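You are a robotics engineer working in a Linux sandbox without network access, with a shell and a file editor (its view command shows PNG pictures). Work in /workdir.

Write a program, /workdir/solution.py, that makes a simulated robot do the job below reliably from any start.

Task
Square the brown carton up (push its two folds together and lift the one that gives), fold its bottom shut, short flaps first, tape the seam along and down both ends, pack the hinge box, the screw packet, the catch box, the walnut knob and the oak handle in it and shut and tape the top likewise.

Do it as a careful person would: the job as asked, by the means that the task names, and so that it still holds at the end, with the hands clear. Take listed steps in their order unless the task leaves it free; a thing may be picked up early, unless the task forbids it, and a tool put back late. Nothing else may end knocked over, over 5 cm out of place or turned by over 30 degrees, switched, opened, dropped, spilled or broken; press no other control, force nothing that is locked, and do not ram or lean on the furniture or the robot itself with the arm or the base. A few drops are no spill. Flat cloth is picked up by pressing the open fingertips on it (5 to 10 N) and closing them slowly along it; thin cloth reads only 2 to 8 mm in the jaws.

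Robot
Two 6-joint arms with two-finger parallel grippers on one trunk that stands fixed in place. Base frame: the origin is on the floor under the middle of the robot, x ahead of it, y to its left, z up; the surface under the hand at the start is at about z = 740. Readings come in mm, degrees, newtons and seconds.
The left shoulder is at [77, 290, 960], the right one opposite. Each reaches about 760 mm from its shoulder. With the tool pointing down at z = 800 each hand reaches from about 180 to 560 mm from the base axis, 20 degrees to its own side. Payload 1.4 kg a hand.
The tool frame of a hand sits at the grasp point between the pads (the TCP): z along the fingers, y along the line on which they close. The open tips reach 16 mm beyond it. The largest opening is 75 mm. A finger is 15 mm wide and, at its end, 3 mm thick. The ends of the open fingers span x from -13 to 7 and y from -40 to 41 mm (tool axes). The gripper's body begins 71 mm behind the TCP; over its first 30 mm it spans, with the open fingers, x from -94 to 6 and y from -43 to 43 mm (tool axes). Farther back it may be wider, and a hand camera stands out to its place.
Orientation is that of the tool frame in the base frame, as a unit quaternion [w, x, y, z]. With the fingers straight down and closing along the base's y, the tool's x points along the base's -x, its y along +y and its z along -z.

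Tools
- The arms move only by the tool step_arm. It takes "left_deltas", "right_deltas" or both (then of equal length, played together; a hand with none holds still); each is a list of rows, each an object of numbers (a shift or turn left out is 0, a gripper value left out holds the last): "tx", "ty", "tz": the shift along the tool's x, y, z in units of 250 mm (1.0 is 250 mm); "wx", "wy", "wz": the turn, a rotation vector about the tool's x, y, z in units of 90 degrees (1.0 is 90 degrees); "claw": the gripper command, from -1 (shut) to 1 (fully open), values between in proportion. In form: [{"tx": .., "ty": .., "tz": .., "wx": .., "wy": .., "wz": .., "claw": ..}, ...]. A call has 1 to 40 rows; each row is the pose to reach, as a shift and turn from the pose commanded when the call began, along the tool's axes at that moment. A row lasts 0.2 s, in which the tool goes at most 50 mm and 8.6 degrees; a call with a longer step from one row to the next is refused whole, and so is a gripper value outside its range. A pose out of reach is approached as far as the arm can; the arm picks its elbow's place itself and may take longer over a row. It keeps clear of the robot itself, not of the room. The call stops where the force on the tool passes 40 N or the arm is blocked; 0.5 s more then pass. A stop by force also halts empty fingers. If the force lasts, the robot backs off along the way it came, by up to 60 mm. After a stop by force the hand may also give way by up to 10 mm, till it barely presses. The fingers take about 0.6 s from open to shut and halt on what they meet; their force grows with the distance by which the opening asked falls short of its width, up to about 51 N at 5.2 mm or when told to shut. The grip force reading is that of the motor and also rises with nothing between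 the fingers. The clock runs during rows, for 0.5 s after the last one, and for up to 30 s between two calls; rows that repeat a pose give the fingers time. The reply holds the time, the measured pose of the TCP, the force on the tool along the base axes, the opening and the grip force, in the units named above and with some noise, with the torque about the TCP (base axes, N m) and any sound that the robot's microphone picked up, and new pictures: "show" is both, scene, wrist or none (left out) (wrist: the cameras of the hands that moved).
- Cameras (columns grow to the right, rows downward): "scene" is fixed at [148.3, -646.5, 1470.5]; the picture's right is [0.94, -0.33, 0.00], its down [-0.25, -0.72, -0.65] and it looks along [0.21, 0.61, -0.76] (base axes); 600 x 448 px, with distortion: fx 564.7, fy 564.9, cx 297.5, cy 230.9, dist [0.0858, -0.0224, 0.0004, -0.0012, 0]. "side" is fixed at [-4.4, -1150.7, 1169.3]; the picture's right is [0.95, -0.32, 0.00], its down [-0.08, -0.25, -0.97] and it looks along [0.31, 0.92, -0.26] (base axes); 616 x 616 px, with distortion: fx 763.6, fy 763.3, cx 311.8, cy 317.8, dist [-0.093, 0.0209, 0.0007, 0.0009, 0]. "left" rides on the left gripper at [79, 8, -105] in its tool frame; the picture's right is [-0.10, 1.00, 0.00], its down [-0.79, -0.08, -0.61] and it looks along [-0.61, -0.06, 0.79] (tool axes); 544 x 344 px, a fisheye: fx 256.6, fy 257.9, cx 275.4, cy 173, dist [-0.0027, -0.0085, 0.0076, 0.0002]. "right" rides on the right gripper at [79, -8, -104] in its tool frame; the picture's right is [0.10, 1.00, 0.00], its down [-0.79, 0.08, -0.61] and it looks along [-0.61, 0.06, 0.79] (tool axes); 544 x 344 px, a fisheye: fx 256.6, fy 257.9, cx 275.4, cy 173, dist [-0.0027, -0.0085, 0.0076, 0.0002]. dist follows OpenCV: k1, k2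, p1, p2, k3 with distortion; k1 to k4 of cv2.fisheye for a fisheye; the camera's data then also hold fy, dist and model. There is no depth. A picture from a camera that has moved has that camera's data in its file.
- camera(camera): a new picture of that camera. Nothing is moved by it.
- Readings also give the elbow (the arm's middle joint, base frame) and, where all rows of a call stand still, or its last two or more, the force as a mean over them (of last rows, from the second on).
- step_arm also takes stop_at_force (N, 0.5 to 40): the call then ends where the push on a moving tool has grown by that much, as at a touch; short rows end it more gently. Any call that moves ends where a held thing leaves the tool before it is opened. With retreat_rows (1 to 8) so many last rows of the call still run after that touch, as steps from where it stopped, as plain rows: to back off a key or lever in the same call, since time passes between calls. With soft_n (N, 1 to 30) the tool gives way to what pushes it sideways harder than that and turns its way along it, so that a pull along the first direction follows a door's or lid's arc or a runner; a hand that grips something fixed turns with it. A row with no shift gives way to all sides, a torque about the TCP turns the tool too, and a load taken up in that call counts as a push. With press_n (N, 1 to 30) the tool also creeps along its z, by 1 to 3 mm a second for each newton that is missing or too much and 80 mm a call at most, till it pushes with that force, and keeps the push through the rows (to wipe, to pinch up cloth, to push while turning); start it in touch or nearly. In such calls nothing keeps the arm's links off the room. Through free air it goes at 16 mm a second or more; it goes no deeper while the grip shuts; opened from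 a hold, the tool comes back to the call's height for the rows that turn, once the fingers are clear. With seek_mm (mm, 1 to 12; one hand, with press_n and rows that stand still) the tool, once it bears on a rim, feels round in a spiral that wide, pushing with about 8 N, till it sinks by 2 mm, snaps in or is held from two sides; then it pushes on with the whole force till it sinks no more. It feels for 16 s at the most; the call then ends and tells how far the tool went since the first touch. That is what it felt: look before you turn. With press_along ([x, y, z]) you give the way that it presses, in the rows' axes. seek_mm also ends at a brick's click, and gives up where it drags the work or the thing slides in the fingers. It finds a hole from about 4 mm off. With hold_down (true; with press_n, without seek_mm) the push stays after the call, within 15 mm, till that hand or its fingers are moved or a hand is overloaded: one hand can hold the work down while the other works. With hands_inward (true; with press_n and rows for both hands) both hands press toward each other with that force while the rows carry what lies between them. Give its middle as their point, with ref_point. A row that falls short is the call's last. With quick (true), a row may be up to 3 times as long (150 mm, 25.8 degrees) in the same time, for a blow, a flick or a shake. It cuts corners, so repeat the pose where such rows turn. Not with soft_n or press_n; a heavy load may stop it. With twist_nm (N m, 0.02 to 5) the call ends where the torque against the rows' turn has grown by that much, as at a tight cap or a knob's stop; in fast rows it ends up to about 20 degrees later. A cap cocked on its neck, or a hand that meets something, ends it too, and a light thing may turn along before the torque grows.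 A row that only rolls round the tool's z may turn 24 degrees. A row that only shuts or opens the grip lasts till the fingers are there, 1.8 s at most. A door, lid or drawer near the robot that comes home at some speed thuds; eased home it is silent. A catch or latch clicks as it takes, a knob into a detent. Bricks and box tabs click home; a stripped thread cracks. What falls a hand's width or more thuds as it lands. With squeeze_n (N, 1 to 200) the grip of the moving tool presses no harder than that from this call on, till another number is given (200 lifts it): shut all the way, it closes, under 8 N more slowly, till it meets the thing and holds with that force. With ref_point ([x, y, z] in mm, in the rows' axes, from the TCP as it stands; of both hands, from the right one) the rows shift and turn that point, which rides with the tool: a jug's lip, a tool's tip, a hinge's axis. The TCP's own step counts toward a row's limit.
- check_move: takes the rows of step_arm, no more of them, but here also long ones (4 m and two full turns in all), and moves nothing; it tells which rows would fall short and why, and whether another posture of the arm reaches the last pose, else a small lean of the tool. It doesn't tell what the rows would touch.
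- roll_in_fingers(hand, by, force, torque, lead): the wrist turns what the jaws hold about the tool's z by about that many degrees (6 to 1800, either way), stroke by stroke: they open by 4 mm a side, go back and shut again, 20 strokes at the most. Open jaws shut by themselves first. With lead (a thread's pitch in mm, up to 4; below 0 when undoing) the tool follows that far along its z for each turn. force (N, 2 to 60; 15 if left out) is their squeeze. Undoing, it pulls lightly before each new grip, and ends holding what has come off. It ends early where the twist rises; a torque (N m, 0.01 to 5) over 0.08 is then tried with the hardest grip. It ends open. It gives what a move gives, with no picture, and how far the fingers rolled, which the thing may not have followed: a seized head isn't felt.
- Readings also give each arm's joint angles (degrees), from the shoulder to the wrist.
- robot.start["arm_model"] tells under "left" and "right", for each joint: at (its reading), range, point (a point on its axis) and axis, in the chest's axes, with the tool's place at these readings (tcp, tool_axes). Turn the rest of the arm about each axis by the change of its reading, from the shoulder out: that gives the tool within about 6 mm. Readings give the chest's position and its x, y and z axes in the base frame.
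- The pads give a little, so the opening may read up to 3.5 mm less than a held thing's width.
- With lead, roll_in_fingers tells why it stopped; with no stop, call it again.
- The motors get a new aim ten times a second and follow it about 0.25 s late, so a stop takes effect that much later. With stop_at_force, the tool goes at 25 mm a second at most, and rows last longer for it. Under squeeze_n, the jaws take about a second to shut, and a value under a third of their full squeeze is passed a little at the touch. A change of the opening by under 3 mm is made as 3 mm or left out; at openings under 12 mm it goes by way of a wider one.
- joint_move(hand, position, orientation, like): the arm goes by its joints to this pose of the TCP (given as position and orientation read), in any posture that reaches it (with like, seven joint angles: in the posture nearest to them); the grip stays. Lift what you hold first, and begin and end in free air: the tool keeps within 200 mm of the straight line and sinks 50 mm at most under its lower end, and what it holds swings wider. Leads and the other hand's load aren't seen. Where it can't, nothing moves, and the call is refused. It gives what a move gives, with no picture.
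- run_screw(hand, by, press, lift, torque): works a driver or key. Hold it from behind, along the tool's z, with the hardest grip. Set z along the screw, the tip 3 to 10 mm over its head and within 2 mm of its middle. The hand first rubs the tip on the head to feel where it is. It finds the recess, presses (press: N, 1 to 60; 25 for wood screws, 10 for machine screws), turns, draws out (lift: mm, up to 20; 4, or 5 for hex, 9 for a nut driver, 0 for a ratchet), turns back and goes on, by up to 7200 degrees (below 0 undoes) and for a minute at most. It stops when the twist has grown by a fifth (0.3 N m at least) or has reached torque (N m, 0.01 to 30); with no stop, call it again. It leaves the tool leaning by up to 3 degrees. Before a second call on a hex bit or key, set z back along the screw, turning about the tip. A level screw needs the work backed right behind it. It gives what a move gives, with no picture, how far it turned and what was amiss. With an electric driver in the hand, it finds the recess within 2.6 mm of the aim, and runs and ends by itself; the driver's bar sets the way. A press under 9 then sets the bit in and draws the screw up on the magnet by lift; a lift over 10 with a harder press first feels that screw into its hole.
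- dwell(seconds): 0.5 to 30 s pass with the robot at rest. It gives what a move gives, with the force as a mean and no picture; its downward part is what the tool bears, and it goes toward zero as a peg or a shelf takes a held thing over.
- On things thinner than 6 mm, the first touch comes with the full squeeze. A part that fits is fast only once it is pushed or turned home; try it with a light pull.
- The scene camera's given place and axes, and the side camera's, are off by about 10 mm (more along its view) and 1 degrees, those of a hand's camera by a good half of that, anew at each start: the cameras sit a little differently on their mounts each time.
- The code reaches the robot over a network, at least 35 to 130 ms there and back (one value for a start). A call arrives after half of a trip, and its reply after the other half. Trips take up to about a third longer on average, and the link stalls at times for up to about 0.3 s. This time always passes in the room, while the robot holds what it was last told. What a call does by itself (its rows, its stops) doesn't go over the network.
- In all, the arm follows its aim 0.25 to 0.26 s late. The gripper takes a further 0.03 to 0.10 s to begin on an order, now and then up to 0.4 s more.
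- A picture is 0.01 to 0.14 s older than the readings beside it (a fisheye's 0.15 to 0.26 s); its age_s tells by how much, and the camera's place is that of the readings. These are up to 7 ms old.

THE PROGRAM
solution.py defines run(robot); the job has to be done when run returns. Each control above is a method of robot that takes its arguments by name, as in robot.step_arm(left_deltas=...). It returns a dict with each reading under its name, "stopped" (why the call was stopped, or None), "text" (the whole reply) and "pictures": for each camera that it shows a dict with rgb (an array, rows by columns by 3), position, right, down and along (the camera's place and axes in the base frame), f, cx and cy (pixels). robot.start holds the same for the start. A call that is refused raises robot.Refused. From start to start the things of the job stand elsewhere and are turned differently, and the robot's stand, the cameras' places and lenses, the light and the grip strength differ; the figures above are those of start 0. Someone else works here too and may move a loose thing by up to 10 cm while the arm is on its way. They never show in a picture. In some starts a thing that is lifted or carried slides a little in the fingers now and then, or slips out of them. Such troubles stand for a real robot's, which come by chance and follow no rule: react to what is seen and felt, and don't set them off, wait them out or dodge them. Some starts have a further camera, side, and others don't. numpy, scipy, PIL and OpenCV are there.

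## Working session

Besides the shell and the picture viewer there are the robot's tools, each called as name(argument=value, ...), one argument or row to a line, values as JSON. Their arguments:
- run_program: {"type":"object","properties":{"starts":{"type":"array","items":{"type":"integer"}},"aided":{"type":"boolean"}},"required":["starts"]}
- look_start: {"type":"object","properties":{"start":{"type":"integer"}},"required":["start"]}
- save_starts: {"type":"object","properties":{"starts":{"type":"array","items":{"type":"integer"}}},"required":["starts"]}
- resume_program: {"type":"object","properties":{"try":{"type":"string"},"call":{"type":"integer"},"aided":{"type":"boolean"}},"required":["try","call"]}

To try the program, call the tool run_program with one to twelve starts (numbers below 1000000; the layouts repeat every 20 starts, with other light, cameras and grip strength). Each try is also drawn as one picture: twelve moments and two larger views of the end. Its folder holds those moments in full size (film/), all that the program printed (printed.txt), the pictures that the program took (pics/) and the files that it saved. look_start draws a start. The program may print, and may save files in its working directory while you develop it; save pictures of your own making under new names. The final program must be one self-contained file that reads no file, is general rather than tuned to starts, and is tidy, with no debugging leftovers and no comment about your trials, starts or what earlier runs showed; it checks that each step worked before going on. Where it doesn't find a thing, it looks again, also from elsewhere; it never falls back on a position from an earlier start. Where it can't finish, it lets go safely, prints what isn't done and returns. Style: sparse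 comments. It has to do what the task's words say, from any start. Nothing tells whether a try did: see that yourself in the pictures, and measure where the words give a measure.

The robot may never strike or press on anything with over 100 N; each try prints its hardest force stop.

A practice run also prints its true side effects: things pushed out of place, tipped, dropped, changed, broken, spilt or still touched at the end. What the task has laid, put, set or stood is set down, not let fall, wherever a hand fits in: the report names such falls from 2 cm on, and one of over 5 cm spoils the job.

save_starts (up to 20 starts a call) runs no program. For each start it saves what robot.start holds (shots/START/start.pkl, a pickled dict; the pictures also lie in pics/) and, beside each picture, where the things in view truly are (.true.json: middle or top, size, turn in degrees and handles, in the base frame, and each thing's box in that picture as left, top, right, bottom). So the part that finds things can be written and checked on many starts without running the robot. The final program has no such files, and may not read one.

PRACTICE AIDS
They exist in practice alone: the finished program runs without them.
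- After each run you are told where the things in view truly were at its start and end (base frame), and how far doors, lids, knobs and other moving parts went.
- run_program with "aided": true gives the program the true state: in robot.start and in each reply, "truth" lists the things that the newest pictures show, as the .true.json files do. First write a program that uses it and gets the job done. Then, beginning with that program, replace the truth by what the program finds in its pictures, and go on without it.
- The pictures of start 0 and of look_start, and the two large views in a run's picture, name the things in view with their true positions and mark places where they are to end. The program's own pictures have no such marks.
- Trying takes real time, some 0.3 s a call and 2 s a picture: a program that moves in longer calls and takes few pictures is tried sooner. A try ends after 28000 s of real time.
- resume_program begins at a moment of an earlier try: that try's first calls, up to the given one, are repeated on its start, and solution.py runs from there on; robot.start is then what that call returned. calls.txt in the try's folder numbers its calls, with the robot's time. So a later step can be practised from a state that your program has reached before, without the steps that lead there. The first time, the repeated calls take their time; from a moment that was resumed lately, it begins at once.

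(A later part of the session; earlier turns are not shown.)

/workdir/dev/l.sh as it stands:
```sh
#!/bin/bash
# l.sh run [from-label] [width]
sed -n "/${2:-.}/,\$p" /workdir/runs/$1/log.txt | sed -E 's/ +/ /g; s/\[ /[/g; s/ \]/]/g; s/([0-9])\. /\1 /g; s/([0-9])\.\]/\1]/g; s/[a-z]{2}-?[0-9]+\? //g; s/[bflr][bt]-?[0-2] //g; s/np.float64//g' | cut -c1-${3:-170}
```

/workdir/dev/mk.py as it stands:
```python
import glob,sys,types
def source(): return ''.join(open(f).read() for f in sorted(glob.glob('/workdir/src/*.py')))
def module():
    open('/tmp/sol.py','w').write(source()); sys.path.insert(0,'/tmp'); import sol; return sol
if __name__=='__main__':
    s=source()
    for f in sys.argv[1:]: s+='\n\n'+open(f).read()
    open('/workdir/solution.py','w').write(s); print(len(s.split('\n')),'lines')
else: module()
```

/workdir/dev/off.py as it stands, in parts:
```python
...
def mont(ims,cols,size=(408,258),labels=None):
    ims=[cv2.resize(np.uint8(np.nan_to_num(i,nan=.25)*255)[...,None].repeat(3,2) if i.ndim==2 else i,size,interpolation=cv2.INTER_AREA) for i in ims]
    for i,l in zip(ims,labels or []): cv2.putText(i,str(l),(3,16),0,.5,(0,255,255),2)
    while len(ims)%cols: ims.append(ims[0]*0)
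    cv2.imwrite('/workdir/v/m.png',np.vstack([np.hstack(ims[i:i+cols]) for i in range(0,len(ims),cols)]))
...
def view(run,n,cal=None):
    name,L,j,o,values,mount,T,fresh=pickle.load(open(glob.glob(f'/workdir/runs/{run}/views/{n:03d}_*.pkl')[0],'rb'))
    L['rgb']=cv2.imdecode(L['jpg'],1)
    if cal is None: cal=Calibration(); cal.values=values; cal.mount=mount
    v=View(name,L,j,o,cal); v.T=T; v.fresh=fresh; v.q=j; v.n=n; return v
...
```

```bash
cd /workdir && dev/l.sh 079_start57 "tape the bottom" 200 | head -70; ls runs/079_start57 runs/079_start57/pics | head -80
```

```text
165 ## tape the bottom 553
168 gun [350 -514.4 16.2] 0.56 0.66 | [353, -509, 769] 17 t0
170 gun held 21.80 [-0.7 0.4 4.1]
175 still there 0.77 0.64
177 > heard: thud ; stopped in row 26 (right hand): the held thing left the tool; the commanded pose is now the measured one
177 FAILED tape the bottom what the right hand held slipped out [('tape', 1770), ('start_tape', 1712), ('travel', 824), ('glide', 681), ('play', 690), ('send', 731)]
178 failed [[0.1, -1.0, 5.1], [-0.02, -0.05, 0.02], [0.2, -0.4, 0.0], [0.02, 0.0, -0.02]] | C[338, -188, 854] y-49 t90 bb78 fb76 lb100 rb101 lw87 rw87 
178 ## find the carton again 617
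191 identify (162, False, array([387., -148., -49., -3., 50., 90., 42., 90]), 0.77) | [389.5 -145.5] -49.2 | C[337, -187, 854] y-49 t90 bb53 fb53 lb100 rb101 lw87 rw87 
193 gun [440.7 -619.8 250.6] 0.36 0.31 | [478, -444, 789] 78 t90
199 gun [435 -622.8 240] 0.48 0.30 | [478, -444, 789] 78 t90
201 FAILED find the carton again the tape gun was not found [('recover', 1958), ('find_gun', 1103)]
202 failed [[0.4, 1.0, -1.3], [-0.01, 0.01, -0.04], [2.1, -0.7, 0.3], [0.01, 0.0, 0.02]] | C[337, -187, 854] y-49 t90 bb53 fb53 lb100 rb101 lw87 rw87 
202 ## find the carton again 692
213 identify (162, False, array([388., -147., -48., -4., 52., 90., 45., 90]), 0.83) | [389.5 -145.5] -49.2 | C[337, -187, 854] y-49 t90 bb53 fb53 lb100 rb101 lw87 rw87 
215 gun [482.5 -444.9 65] 0.41 0.70 | [478, -444, 789] 78 t90
219 gun [466.9 -439.9 76.4] 0.48 0.30 | [478, -444, 789] 78 t90
225 gun [483.8 -448.3 64.5] 0.45 0.47 | [478, -444, 789] 78 t90
229 gun [466.3 -440.2 76.7] 0.48 0.31 | [478, -444, 789] 78 t90
231 FAILED find the carton again the tape gun was not found [('recover', 1958), ('find_gun', 1103)]
232 failed [[0.6, -1.3, 1.1], [-0.02, -0.02, 0.0], [1.1, -1.2, 0.3], [-0.03, -0.02, 0.01]] | C[337, -187, 854] y-49 t90 bb53 fb53 lb100 rb101 lw87 rw87 
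232 ## find the carton again 783
243 identify (162, False, array([389., -147., -48., -3., 48., 90., 45., 90]), 0.85) | [389.5 -145.5] -49.2 | C[337, -187, 854] y-49 t90 bb53 fb53 lb100 rb101 lw87 rw87 
243 room to work 19.40
243 ## turn the tape gun 813
243 shift [453.8 -448.3 64.5] 31.41 [0.3 0 -1] True
247 gun [444.2 -440.4 84.5] 0.36 0.36 | [478, -444, 789] 78 t90
251 gun [452.2 -437.5 77.9] 0.44 0.32 | [478, -444, 789] 78 t90
253 gun [472.7 -442.1 68.6] 0.55 0.44 | [478, -444, 789] 78 t90
257 gun [481.8 -441.9 65.9] 0.44 0.32 | [478, -444, 789] 78 t90
259 gun [444.3 -623.8 254.3] 0.51 0.31 | [478, -444, 789] 78 t90
263 FAILED turn the tape gun the tape gun was not found [('shift_gun', 1674), ('take_gun', 1635), ('find_gun', 1103)]
264 failed [[0.4, 1.3, -0.6], [-0.04, -0.02, 0.0], [2.4, -0.8, 0.2], [0.0, 0.0, -0.03]] | C[337, -187, 854] y-49 t90 bb53 fb53 lb100 rb101 lw87 rw87 
264 ## find the carton again 881
275 identify (162, False, array([389., -147., -48., -4., 49., 90., 45., 90]), 0.83) | [389.5 -145.5] -49.2 | C[337, -187, 854] y-49 t90 bb53 fb53 lb100 rb101 lw87 rw87 
275 room to work 19.40
275 ## tape the bottom 908
278 gun [484.4 -446.3 69.8] 0.40 0.22 | [480, -446, 789] 82 t90
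282 gun [472.9 -472.6 256.7] 0.41 0.32 | [480, -446, 789] 82 t90
284 gun [463 -627.9 262.8] 0.45 0.37 | [480, -446, 789] 82 t90
288 gun [454.7 -625.1 251.1] 0.51 0.33 | [480, -446, 789] 82 t90
292 FAILED tape the bottom the tape gun was not found [('tape', 1767), ('take_gun', 1635), ('find_gun', 1103)]
293 failed [[0.0, 1.3, -1.0], [-0.01, -0.02, -0.02], [1.6, -1.0, -0.2], [-0.03, 0.03, -0.03]] | C[337, -187, 854] y-49 t90 bb53 fb53 lb100 rb101 lw87 rw87 
293 ## find the carton again 963
304 identify (162, False, array([389., -147., -48., -3., 47., 90., 45., 90]), 0.81) | [389.5 -145.5] -49.2 | C[337, -187, 854] y-49 t90 bb53 fb53 lb100 rb101 lw87 rw87 
304 room to work 19.40
304 ## tape the bottom 994
306 gun [467.7 -635.5 265] 0.45 0.34 | [479, -452, 789] 82 t90
310 gun [468.5 -437.7 76.6] 0.36 0.70 | [479, -452, 789] 82 t90
314 gun [476 -449.2 71.5] 0.49 0.29 | [479, -452, 789] 82 t90
318 gun [458.3 -629.6 259.3] 0.57 0.57 | [479, -452, 789] 82 t90
322 gun [457.2 -638.3 253.3] 0.40 0.32 | [479, -452, 789] 82 t90
324 FAILED tape the bottom the tape gun was not found [('tape', 1767), ('take_gun', 1635), ('find_gun', 1103)]
325 failed [[0.4, 1.4, -1.6], [-0.06, -0.02, -0.01], [-3.5, -0.5, -0.2], [-0.03, 0.0, 0.03]] | C[337, -187, 854] y-49 t90 bb53 fb53 lb100 rb101 lw87 rw87 
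325 ## find the carton again 1062
336 identify (162, False, array([389., -147., -49., -4., 53., 90., 44., 90]), 0.87) | [389.5 -145.5] -49.2 | C[337, -187, 854] y-49 t90 bb53 fb53 lb100 rb101 lw87 rw87 
336 room to work 19.40
336 ## tape the bottom 1084
338 gun [462.8 -638.3 256.8] 0.47 0.33 | [479, -452, 789] 82 t90
342 gun [467.3 -437.3 77.3] 0.39 0.70 | [479, -452, 789] 82 t90
346 gun [478 -450 70.9] 0.48 0.32 | [479, -452, 789] 82 t90
350 gun [458.1 -630.9 259.3] 0.52 0.49 | [479, -452, 789] 82 t90
354 gun [456 -635.6 258.1] 0.41 0.34 | [479, -452, 789] 82 t90
356 FAILED tape the bottom the tape gun was not found [('tape', 1767), ('take_gun', 1635), ('find_gun', 1103)]
357 failed [[0.0, 0.9, -1.0], [-0.04, 0.03, 0.01], [-2.5, -0.1, 0.7], [0.01, -0.01, 0.02]] | C[337, -187, 854] y-49 t90 bb53 fb53 lb100 rb101 lw87 rw87 
357 ## find the carton again 1152
368 identify (162, False, array([388., -146., -49., -3., 52., 90., 44., 90]), 0.81) | [389.5 -145.5] -49.2 | C[337, -187, 854] y-49 t90 bb53 fb53 lb100 rb101 lw87 rw87 
368 room to work 19.40
368 ## tape the bottom 1177
370 gun [462.4 -638.7 256.8] 0.47 0.31 | [479, -452, 789] 82 t90
runs/079_start57:
calls.txt
film
film.png
log.txt
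pics
printed.txt
solution.py
state
views

runs/079_start57/pics:
000_left.json
000_left.png
000_right.json
000_right.png
000_scene.json
000_scene.png
000_side.json
000_side.png
001_scene.json
001_scene.png
002_right.json
002_right.png
003_left.json
003_left.png
006_right.json
006_right.png
007_scene.json
007_scene.png
010_left.json
010_left.png
012_left.json
012_left.png
015_left.json
015_left.png
017_left.json
017_left.png
020_left.json
020_left.png
022_left.json
022_left.png
025_left.json
025_left.png
027_left.json
027_left.png
030_left.json
030_left.png
031_scene.json
031_scene.png
033_right.json
033_right.png
036_right.json
036_right.png
038_right.json
038_right.png
041_right.json
041_right.png
043_right.json
043_right.png
046_right.json
046_right.png
048_right.json
048_right.png
051_right.json
051_right.png
054_right.json
054_right.png
056_right.json
056_right.png
059_right.json
059_right.png
062_left.json
062_left.png
065_right.json
065_right.png
068_left.json
068_left.png
069_scene.json
069_scene.png
```

```bash
cd /workdir && ls runs/079_start57/pics | grep png | sed -n '60,130p' | tr '\n' ' '; cat src/45_shapes.py src/70_moves.py
```

```text
142_right.png 144_left.png 145_scene.png 149_left.png 150_right.png 151_scene.png 153_scene.png 155_scene.png 158_scene.png 163_right.png 165_left.png 166_scene.png 169_left.png 170_right.png 171_scene.png 174_scene.png 177_right.png 179_left.png 180_scene.png 182_right.png 193_right.png 199_left.png 200_right.png 201_scene.png 204_scene.png 209_right.png 211_right.png 214_left.png 217_left.png 218_scene.png 220_right.png 222_right.png 224_right.png 226_right.png 229_right.png 230_scene.png 234_right.png 236_right.png 238_left.png 240_left.png 241_scene.png 243_right.png 245_right.png 247_right.png 249_right.png 251_right.png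 254_right.png 256_right.png 258_right.png 260_right.png 261_scene.png 265_right.png 267_right.png 269_left.png 271_left.png 272_scene.png 274_right.png 276_right.png 278_right.png 280_right.png 282_right.png 284_right.png 286_right.png 289_right.png 291_right.png 293_right.png 294_scene.png 298_right.png 300_right.png 302_left.png 304_left.png 

# ---------------------------------------------------------------- the things of the job

def placed(state, points):
    """Points given about a thing's foot, in the base frame."""
    return np.asarray(points, float) @ turn(Z, state[2]).T + vec(state[0], state[1], TABLE)


def flat_shape(state):
    """The flat carton's four panels, about the middle of the long wall that lies on the table."""
    panels = (-94, 7.5, 36, 11.5, 112), (36, 11.5, 224, 11.5, 114), (-94, 0.5, 94, 0.5, 114), (94, 0.5, 224, 4, 112)
    return placed(state, [[[x0, -y, z0], [x1, -y, z1], [x1, y, z1], [x0, y, z0]] for x0, z0, x1, z1, y in panels])


HALF_LENGTH, HALF_WIDTH, WALL, FLAP = 95, 65, 97, 65


class Form(NamedTuple):
    """How the squared carton rests: with its other end open or shut, standing or lying with the worked end in front."""

    rim: float
    lying: bool

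    def shape(self, state):
        """State: x, y and yaw, skew, and the angles of the worked end's flaps (long, short, long, short)."""
        ring = np.array([[-1, -1, 0], [1, -1, 0], [1, 1, 0], [-1, 1, 0]]) @ np.array(
            [HALF_LENGTH * X, HALF_WIDTH * heading(90 + state[3])[0], Z])
        faces = [ring] if self.rim < WALL + FLAP else []
        for a, b, angle in zip(ring, np.roll(ring, -1, 0), state[4:]):
            along, top = (b - a) / norm(b - a), self.rim * Z
            c, d, flap = a + 2 * along + top, b - 2 * along + top, turn(along, -angle) @ (FLAP * Z)
            faces += [[a, b, b + top, a + top], [c, d, d + flap, c + flap]]
        if self.lying:
            faces = (faces - (self.rim - WALL / 2) * Z) @ turn(X, -90) + ring[2, 1] * Z
        return placed(state, faces)


SLEEVE, INVERTED = Form(WALL + FLAP, True), Form(WALL + FLAP, False)
ON_ITS_SIDE, UPRIGHT = Form(WALL + 2, True), Form(WALL + 2, False)


def drum(x, y, radius, z0, z1):
    ring = np.array([vec(x, y, 0) + radius * heading(30 * i)[0] for i in range(13)])
    sides = [[a + z0 * Z, b + z0 * Z, b + z1 * Z, a + z1 * Z] for a, b in zip(ring, ring[1:])]
    return np.array(sides + [ring[[i, i + 1, 10 - i, 11 - i]] + z1 * Z for i in range(5)])


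def gun_shape(state):
    """The blue parts of the tape gun lying on its side: the handle and the hub of the roll."""
    return placed(state, np.vstack([block(-152, -29, -28, -6, 13, 45), drum(30, 12, 35, 54, 55)[12:]]))


def placard_shape(state):
    return placed(state, [[[-210, 0, 0], [210, 0, 0], [210, 96, 265], [-210, 96, 265]]])


class Fitting(NamedTuple):
    """A thing to pack, with its place on the box's floor and the lean of the hand that sets it there."""

    name: str
    size: tuple
    cue: str
    along: float
    across: float = -13
    tilt: float = 18

    @property
    def turns(self):
        return (0,) if self.size[0] == self.size[1] else range(0, 180, 10)

    @property
    def rests(self):
        length, width, height = self.size
        return [self] if length == width else [self, self._replace(size=(length, height, width))]

    def shape(self, state):
        """State: x, y, yaw and the height of its foot above the table."""
        length, width, height = self.size
        if length == width:
            faces = np.vstack([drum(0, 0, 19, 20, 32), drum(0, 0, 13, 0, 6)[:12]])
        else:
            faces = block(-length / 2, length / 2, -width / 2, width / 2, 0, height)
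        return placed(state, faces + state[3] * Z)


FITTINGS = (Fitting("hinge box", (80, 42, 26), "blue", 61), Fitting("screw packet", (56, 40, 30), "orange", 10, -24, 12),
            Fitting("catch box", (60, 32, 22), "white", -57), Fitting("walnut knob", (38, 38, 34), "walnut", 10, 27, 34),
            Fitting("oak handle", (90, 18, 25), "oak", -25))


def solid(state, x0, x1, y0, y1, z0, z1, tilt=0):
    """An obstacle: a box about a thing's foot, as centre, axes and half sizes."""
    axes = turn(Z, state[2]) @ turn(X, tilt)
    return placed(state, 0 * Z) + axes @ vec(x0 + x1, y0 + y1, z0 + z1) / 2, axes, vec(x1 - x0, y1 - y0, z1 - z0) / 2


def distances(points, solids):
    """Signed distance from each point to the nearest of the solids."""
    centres, axes, halves = (np.array(part) for part in zip(*solids))
    beyond = abs((points - centres[:, None]) @ axes) - halves[:, None]
    return (norm(np.maximum(beyond, 0)) + np.minimum(beyond.max(axis=2), 0)).min(axis=0)


def bounds(state, faces, margin=0):
    points = (faces.reshape(-1, 3) - placed(state, 0 * Z)) @ turn(Z, state[2])
    return solid(state, *np.c_[points.min(axis=0) - margin, points.max(axis=0) + margin].ravel())


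def gun_solids(state):
    return [solid(state, -154, -20, -30, -4, 0, 47), solid(state, -20, 80, -38, 62, 0, 58),
            solid(state, 60, 154, -63, 0, 0, 58)]


# ---------------------------------------------------------------- hand poses about the carton

SIDE = {"left": 1, "right": -1}


class Fold(NamedTuple):
    """A hand at its fold of the flat carton: where it feels the table, and its stance."""

    hand: str
    flat: np.ndarray
    floor: float = 2
    tilt: float = 42
    swing: float = 0
    across: float = 0

    def aim(self, along, up, push=0 * Z, opening=0, steeper=0):
        side = SIDE[self.hand]
        R = lean(self.flat[2] + 90 - 90 * side, self.tilt - steeper, -90 * side) @ turn(Y, -self.swing)
        lower_tip = placed(self.flat, vec(along, self.across, self.floor + up))
        return Aim(lower_tip + R[:, 1] * np.sign(R[2, 1]) * opening / 2, R, opening, push)

    def outside(self, gap, up):
        return self.aim(65 - SIDE[self.hand] * (160 + gap), up)

    def squeeze(self, angle, force, up=3, opening=0, radius=130, down=0):
        """The left hand stops its fold while the right one pushes toward it, the end wall raised by `angle`."""
        c, s, _ = heading(angle)[0]
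        line = vec(189 + 130 * c, 0, 130 * s)
        push = turn(Z, self.flat[2]) @ line * force / norm(line)
        if self.hand == "left":
            return self.aim(-95, 0, push * (1, 1, 0) - (2 + force / 4) * Z)
        return self.aim(95 + radius * c, up + radius * s, -push - down * Z, opening, np.interp(angle, (90, 140), (0, 22)))


class Box(NamedTuple):
    """The box with its worked end up. Its length runs from the left hand's end to the right hand's."""

    x: float
    y: float
    yaw: float
    rim: float

    def at(self, along, across, up):
        return placed(self, vec(along, across, self.rim + up))

    def way(self, along, across, up):
        return turn(Z, self.yaw) @ vec(along, across, up)

    def local(self, point):
        return (point - self.at(0, 0, 0)) @ turn(Z, self.yaw)

    def pinch(self, along, across, up, pitch, swing, opening=0):
        R = turn(Z, self.yaw + 90) @ turn(Y, -pitch) @ turn(X, -swing) @ lean(0, 0, 90)
        return Aim(self.at(along, across, up), R, opening, at=0 * Z)

    def end(self, hand, stance, across, up, gap=0, force=0):
        """The shut fingertips against the hand's end wall."""
        point = self.at(-SIDE[hand] * (HALF_LENGTH + 1 + gap), across, up)
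        az, (tilt, swing) = azimuth(point - SHOULDER[hand]), stance
        az += -22 if hand == "left" else np.clip(wrap(self.yaw + 180 - az), -68, 68)
        return Aim(point, lean(az + swing, tilt), 0, self.way(SIDE[hand] * force, 0, 0))

    def short(self, hand, inside, up, opening=75, inward=0, down=0, across=0):
        """The leading finger `inside` mm in from the hand's end wall, the jaws closing along the box."""
        side = SIDE[hand]
        R = turn(self.way(0, 1, 0), -25) @ lean(self.yaw + 90, 10) if hand == "left" else lean(self.yaw + 90, 17)
        middle = self.at(side * (inside - 92.5), across - 16, up - 4) + side * opening / 2 * R[:, 1]
        return Aim(middle, R, opening, self.way(side * inward, 0, -down))

    def long(self, hand, across, up, inward=0, down=0):
        R, opening = (lean(self.yaw - 44, 58), 0) if hand == "left" else (lean(self.yaw + 90, 58), 75)
        return Aim(self.at(0, SIDE[hand] * across, up), R, opening, self.way(0, -SIDE[hand] * inward, -down))

    def straddle(self, up, down=0, opening=40, along=-30, across=0, push=0):
        return Aim(self.at(along, across, up), lean(self.yaw, 48), opening, self.way(push, 0, -down))

    def hold(self, along, across, up, down=0, swing=55, push=0):
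        return Aim(self.at(along, across, up), lean(self.yaw - swing, 58), 0, self.way(push, 0, -down))

    def roll(self, grip, along, up, rise, push=0, down=0, across=0):
        """The gun's roller at a place on the seam, its handle raised by `rise` degrees from the way it tapes."""
        gun = turn(Z, self.yaw) @ turn(Y, rise) @ turn(X, 90)
        return Aim(self.at(along, across, up), gun @ grip.axes, 0, self.way(push, 0, -down), grip.local(ROLLER))

    def inside(self, along, across, up, sway, tilt=18):
        return Aim(self.at(along, across, up), turn(self.way(0, 1, 0), -sway) @ lean(self.yaw + 90, tilt), 0, at=0 * Z)


def both(pose, *steps):
    return {hand: [pose(hand, *step) for step in steps] for hand in HANDS}


class GunGrip(NamedTuple):
    """The tool's place and axes about the lying gun's foot."""

    point: np.ndarray
    axes: np.ndarray
    firm: bool = True

    def local(self, points):
        return (points - self.point) @ self.axes

    def aim(self, state, up=0, opening=0):
        return Aim(placed(state, self.point + up * Z), turn(Z, state[2]) @ self.axes, opening, at=0 * Z)

    @property
    def load(self):
        return Load(22, 4.5 * self.firm, self.local(vec(20, 0, 29)), np.c_[self.local(GUN_BALLS[:, :3]), GUN_BALLS[:, 3]])


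GUN_BALLS = np.array([[-135, -17, 29, 20], [-100, -17, 29, 20], [30, -10, 29, 30], [30, 34, 29, 30], [52, 12, 29, 30],
                      [8, 12, 29, 30], [90, -30, 29, 28], [128, -42, 29, 28]])
ROLLER = vec(138, -50, 29)
WORK_GRIP = GunGrip(vec(-58, -17, 25), lean(0, 16, 180))
FIRM_GRIPS = [*(GunGrip(vec(-51, -17, 33), lean(0, tilt)) for tilt in (15, 25, 35, 45, 5)),
              *(GunGrip(vec(-60, -17, 30), lean(0, tilt, 180)) for tilt in (15, 0, -20))]
SKEW_GRIPS = [GunGrip(vec(-100, -17, 33), turn(X, sway) @ grip.axes, False)
              for sway in (15, -15, 28, -28, 38, -38) for grip in FIRM_GRIPS]
```

```bash
cd /workdir && cat dev/pc.py; cat dev/off.py; cat dev/spy.py dev/main.py
```

```text
"""pc.py run x0 y0 x1 y1 scale cols files... -> v/m.png (crops of pics/NNN_cam.png; -k = k-th last scene picture)"""
import sys,cv2,numpy as np,glob
run=sys.argv[1]; x0,y0,x1,y1=map(int,sys.argv[2:6]); s=float(sys.argv[6]); cols=int(sys.argv[7]); ims=[]
calls=open(f'/workdir/runs/{run}/calls.txt').read().split('\n')
cams=[int(l.split()[0]) for l in calls if l.endswith('camera')]
files=[f for f in sorted(glob.glob(f'/workdir/runs/{run}/pics/*.png'),key=lambda f:int(f.split('/')[-1].split('_')[0])) if not f.split('/')[-1].startswith('000')]
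M=dict(zip(cams[::-1],files[::-1]))
for a in sys.argv[8:]:
    im=cv2.imread(M[int(a)])[y0:y1,x0:x1]; c=np.zeros((y1-y0,x1-x0,3),np.uint8); c[:im.shape[0],:im.shape[1]]=im
    c=cv2.resize(c,None,fx=s,fy=s,interpolation=cv2.INTER_CUBIC if s>1 else cv2.INTER_AREA); cv2.putText(c,a,(3,16),0,.5,(0,255,255),2); ims.append(c)
while len(ims)%cols: ims.append(ims[0]*0)
cv2.imwrite('/workdir/v/m.png',np.vstack([np.hstack(ims[i:i+cols]) for i in range(0,len(ims),cols)]))
import sys; sys.path.insert(0,'/workdir/dev')
import mk,pickle,json,time; from sol import *
np.set_printoptions(precision=1,suppress=True,linewidth=200)
def tool(r,h): w=r[h+'_orientation']; return vec(*r[h+'_position']),Rotation.from_quat([*w[1:],w[0]]).as_matrix()
def mkview(name,c,r,cal): return View(name,c,{h:inverse(h,*tool(r,h)) for h in HANDS},{h:r[h+'_opening'] for h in HANDS},cal)
def start(i):
    s=pickle.load(open(f'/workdir/shots/{i}/start.pkl','rb'))
    T={t['name']:t for j in (i%20,i%20+20) for c in('scene','left','right','side') for t in json.load(open(f'/workdir/shots/{j}/pics/000_{c}.true.json'))['things']}
    return s,T
def draw(v,faces,col=(0,255,0),im=None):
    im=v.lens['rgb'][...,::-1].copy() if im is None else im
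    for o in project(v.lens,v.pose,rim_points(faces,6)).reshape(len(faces),-1,2):
        o=o[o[:,0]>-1e3]
        if len(o)>1: cv2.polylines(im,[np.int32(o*8)],True,col,1,cv2.LINE_AA,3)
    return im
def mont(ims,cols,size=(408,258),labels=None):
    ims=[cv2.resize(np.uint8(np.nan_to_num(i,nan=.25)*255)[...,None].repeat(3,2) if i.ndim==2 else i,size,interpolation=cv2.INTER_AREA) for i in ims]
    for i,l in zip(ims,labels or []): cv2.putText(i,str(l),(3,16),0,.5,(0,255,255),2)
    while len(ims)%cols: ims.append(ims[0]*0)
    cv2.imwrite('/workdir/v/m.png',np.vstack([np.hstack(ims[i:i+cols]) for i in range(0,len(ims),cols)]))
def survey(run):
    V,values,mount,flat,T=pickle.load(open(f'/workdir/runs/{run}/survey.pkl','rb'))
    cal=Calibration(); cal.values=values; cal.mount=mount
    return [View(*v,cal) for v in V],cal,flat,T
import glob,sol
def LOG(*a): print(*[f'{x:.2f}' if isinstance(x,(float,np.floating)) else x for x in a])
sol.LOG=sol.PEEK=LOG; sol.TAPE=sol.ITEMS=sol.TRUE=sol.BOX=sol.WHERE=lambda *a:""
def view(run,n,cal=None):
    name,L,j,o,values,mount,T,fresh=pickle.load(open(glob.glob(f'/workdir/runs/{run}/views/{n:03d}_*.pkl')[0],'rb'))
    L['rgb']=cv2.imdecode(L['jpg'],1)
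    if cal is None: cal=Calibration(); cal.values=values; cal.mount=mount
    v=View(name,L,j,o,cal); v.T=T; v.fresh=fresh; v.q=j; v.n=n; return v
def numbers(run): return sorted({int(f.split('/')[-1][:3]) for f in glob.glob(f'/workdir/runs/{run}/views/*.pkl')})
import io,re,os
class _UP(pickle.Unpickler):
    def persistent_load(s,k): return getattr(sol,k,None)
def jobat(run,n): return _UP(open(f'/workdir/runs/{run}/state/{n}.pkl','rb')).load()[0]
def steps(run): return [(int(m[1]),m[2]) for m in re.finditer(r'^(\d+) ## (.*) \d+$',open(f'/workdir/runs/{run}/log.txt').read(),re.M)]
def boxes(run): return [(int(m[1]),vec(*map(float,m[2].split())),m[3]) for m in re.finditer(r'^(\d+) box \[(.*?)\](.*)',open(f'/workdir/runs/{run}/log.txt').read(),re.M)]
def ortho(v,x0=100,x1=750,y0=-900,y1=-200,s=2,im=None):
    g=np.stack(np.meshgrid(np.arange(x1,x0,-s),np.arange(y1,y0,-s),[740.],indexing='ij'),-1)[:,:,0]
    o=sample(v.lens['rgb'][...,::-1].copy() if im is None else im,project(v.lens,v.pose,g))
    if im is None: o[(x1%100)//s::100//s,::4]=(0,255,0); o[::4,(y1%100)//s::100//s]=(0,255,0)
    return o
import pickle,time,os,traceback,sys
np.set_printoptions(precision=1,suppress=True,linewidth=220)
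SPY=None
def LOG(*a):
    s=' '.join(f'{x:.2f}' if isinstance(x,(float,np.floating)) else str(x) for x in a)
    if SPY: open('log.txt','a').write(f'{SPY.n} {s}\n')
    else: print(s)
def TRUE():
    if not SPY or not SPY.T: return ''
    s=SPY; c=s.T.get('brown carton',{})
    o=f"| C{c.get('centre')} y{c.get('yaw')} t{c.get('tilt')}{'' if 'brown carton' in s.fresh else '?'} ".replace('.0','')
    for k,t in sorted(s.T.items(),key=lambda kv:kv[0].split()[::-1]):
        if 'now' in t and 'back wall' not in k: o+=''.join(w[0] for w in k.split())[:2]+f"{t['now']:.0f}{'' if k in s.fresh else '?'} "
    return o
def PEEK(*a,cam='scene'):
    if SPY and SPY.aided: SPY.camera(cam); LOG(*a,TRUE())
    else: LOG(*a)
class Spy:
    def __init__(s,robot):
        s.r=robot; s.wrench=None; s.n=0; s.T={}; s.fresh=set(); s.Refused=robot.Refused; s.start=robot.start; s.aided='truth' in robot.start; s.see(robot.start)
    def see(s,r):
        if r.get('truth') and r.get('pictures'):
            s.fresh={t['name'].replace('brown carton ','') for t in r['truth']}
            for t in r['truth']: s.T[t['name'].replace('brown carton ','')]=t
    def call(s,k,**kw):
        r=getattr(s.r,k)(**kw); s.n+=1; s.see(r)
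        if k!='camera':
            s.wrench=[r.get(h+q) for h in HANDS for q in ('_wrist_force','_moment')]
            e=[l for l in r['text'].split('\n') if not l.startswith(('stops so far','clock','left_','right_','chest','left joints allow','right joints allow'))]
            if e: LOG('  >',' ; '.join(e)[:400])
        return r
    def camera(s,camera): return s.call('camera',camera=camera)
    def __getattr__(s,k): return lambda **kw: s.call(k,**kw)
def spy(robot):
    global SPY
    SPY=Spy(robot); os.makedirs('views',exist_ok=True); look=Rig.look
    def look2(rig,name,lens=None):
        v=look(rig,name,lens); v.n=SPY.n
        L={k:x for k,x in v.lens.items() if k!='rgb'}; L['jpg']=cv2.imencode('.jpg',v.lens['rgb'],[1,97,cv2.IMWRITE_JPEG_SAMPLING_FACTOR,cv2.IMWRITE_JPEG_SAMPLING_FACTOR_444])[1]
        pickle.dump((name,L,dict(rig.joints),dict(rig.opening),rig.calibration.values,rig.calibration.mount,SPY.T,SPY.fresh),open(f'views/{SPY.n:03d}_{name}.pkl','wb'))
        return v
    Rig.look=look2
    return SPY
def TAPE(job,label):
    r=job.rig; R=r.where('right').axes@WORK_GRIP.axes.T
    PEEK(label,job.box.local(r.where("left").point),r.force["left"],job.roller(),r.force["right"]@turn(Z,job.box.yaw),round(np.degrees(np.arcsin(-R[2,0]))))
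def ITEMS(job):
    if SPY and SPY.T: LOG('items',*[f"{f.name[:4]}{job.box.local(vec(*t['centre'])).round()+(0,0,93)} t{t['tilt']:.0f}" for f in FITTINGS if (t:=SPY.T.get(f.name)) and f.name not in [g.name for g in job.unpacked]])
def WHERE(name):
    t=SPY.T.get(name) if SPY else None
    return f"| {t['centre']} {t['yaw']} t{t.get('tilt')}{'' if name in SPY.fresh else '?'}".replace('.0','') if t else ''
def BOX():
    K=('brown carton','back wall','left wall','right wall')
    if not SPY or any(k not in SPY.T for k in K): return ''
    P=[vec(*SPY.T[k]['centre']) for k in K]; F=[k in SPY.fresh for k in K]
    c=(P[2]+P[3])/2 if F[2] and F[3] else (P[0]+P[1])/2
    return f"| {c[:2]} {azimuth(P[3]-P[2]):.1f}{'' if all(F) else ''.join('01'[f] for f in F)}"
import io
class PK(pickle.Pickler):
    def persistent_id(s,o):
        if o is SPY: return 'SPY'
        if isinstance(o,type) and globals().get(o.__name__) is o and o.__module__==Aim.__module__: return o.__name__
class UP(pickle.Unpickler):
    def persistent_load(s,k): return globals()[k]
def MARK(job,label):
    os.makedirs('state',exist_ok=True); PK(open(f'state/{SPY.n}.pkl','wb')).dump((job,SPY.n,SPY.T)); LOG('##',label,round(time.time()-T0))
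    if UNTIL and UNTIL in label: raise StopIteration
def FAIL(name,e):
    print('FAILED',SPY.n,name,str(e)[:60]); LOG('FAILED',name,e,[(f.name,f.lineno) for f in traceback.extract_tb(e.__traceback__)][1:]); PEEK('failed',SPY.wrench)
def RESTORE(run,label):
    job,SPY.n,SPY.T=UP(open(f'/workdir/runs/{run}/state/{label}.pkl','rb')).load(); return job
T0=time.time()
def run(robot):
    r=spy(robot); job=RESTORE(*FROM) if FROM else Job(r)
    try: job.work(); PEEK('## done')
    except StopIteration: pass
    except Exception as e: FAIL('END',e)
```

```bash
cd /workdir && cat > /tmp/a.py <<'E'
from off import *
r='079_start57'
ns=[193,197,199,215,217,219,223,225,310]
vs=[view(r,n) for n in ns]
mont([v.lens['rgb'][...,::-1].copy() for v in vs],3,(544,344),ns)
print(vs[0].T['blue tape gun'])
print({k:v for k,v in vs[0].T.items() if 'gun' in k or 'tape' in k})
E
dev/py /tmp/a.py
```

```text
{'name': 'blue tape gun', 'centre': [478.0, -444.0, 789.0], 'size': [307.0, 125.0, 58.0], 'yaw': 78.0, 'tilt': 90, 'foot_top_z': [676.0, 903.0], 'handles': [[458.0, -535.0, 772.0]]}
{'blue tape gun': {'name': 'blue tape gun', 'centre': [478.0, -444.0, 789.0], 'size': [307.0, 125.0, 58.0], 'yaw': 78.0, 'tilt': 90, 'foot_top_z': [676.0, 903.0], 'handles': [[458.0, -535.0, 772.0]]}}
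```

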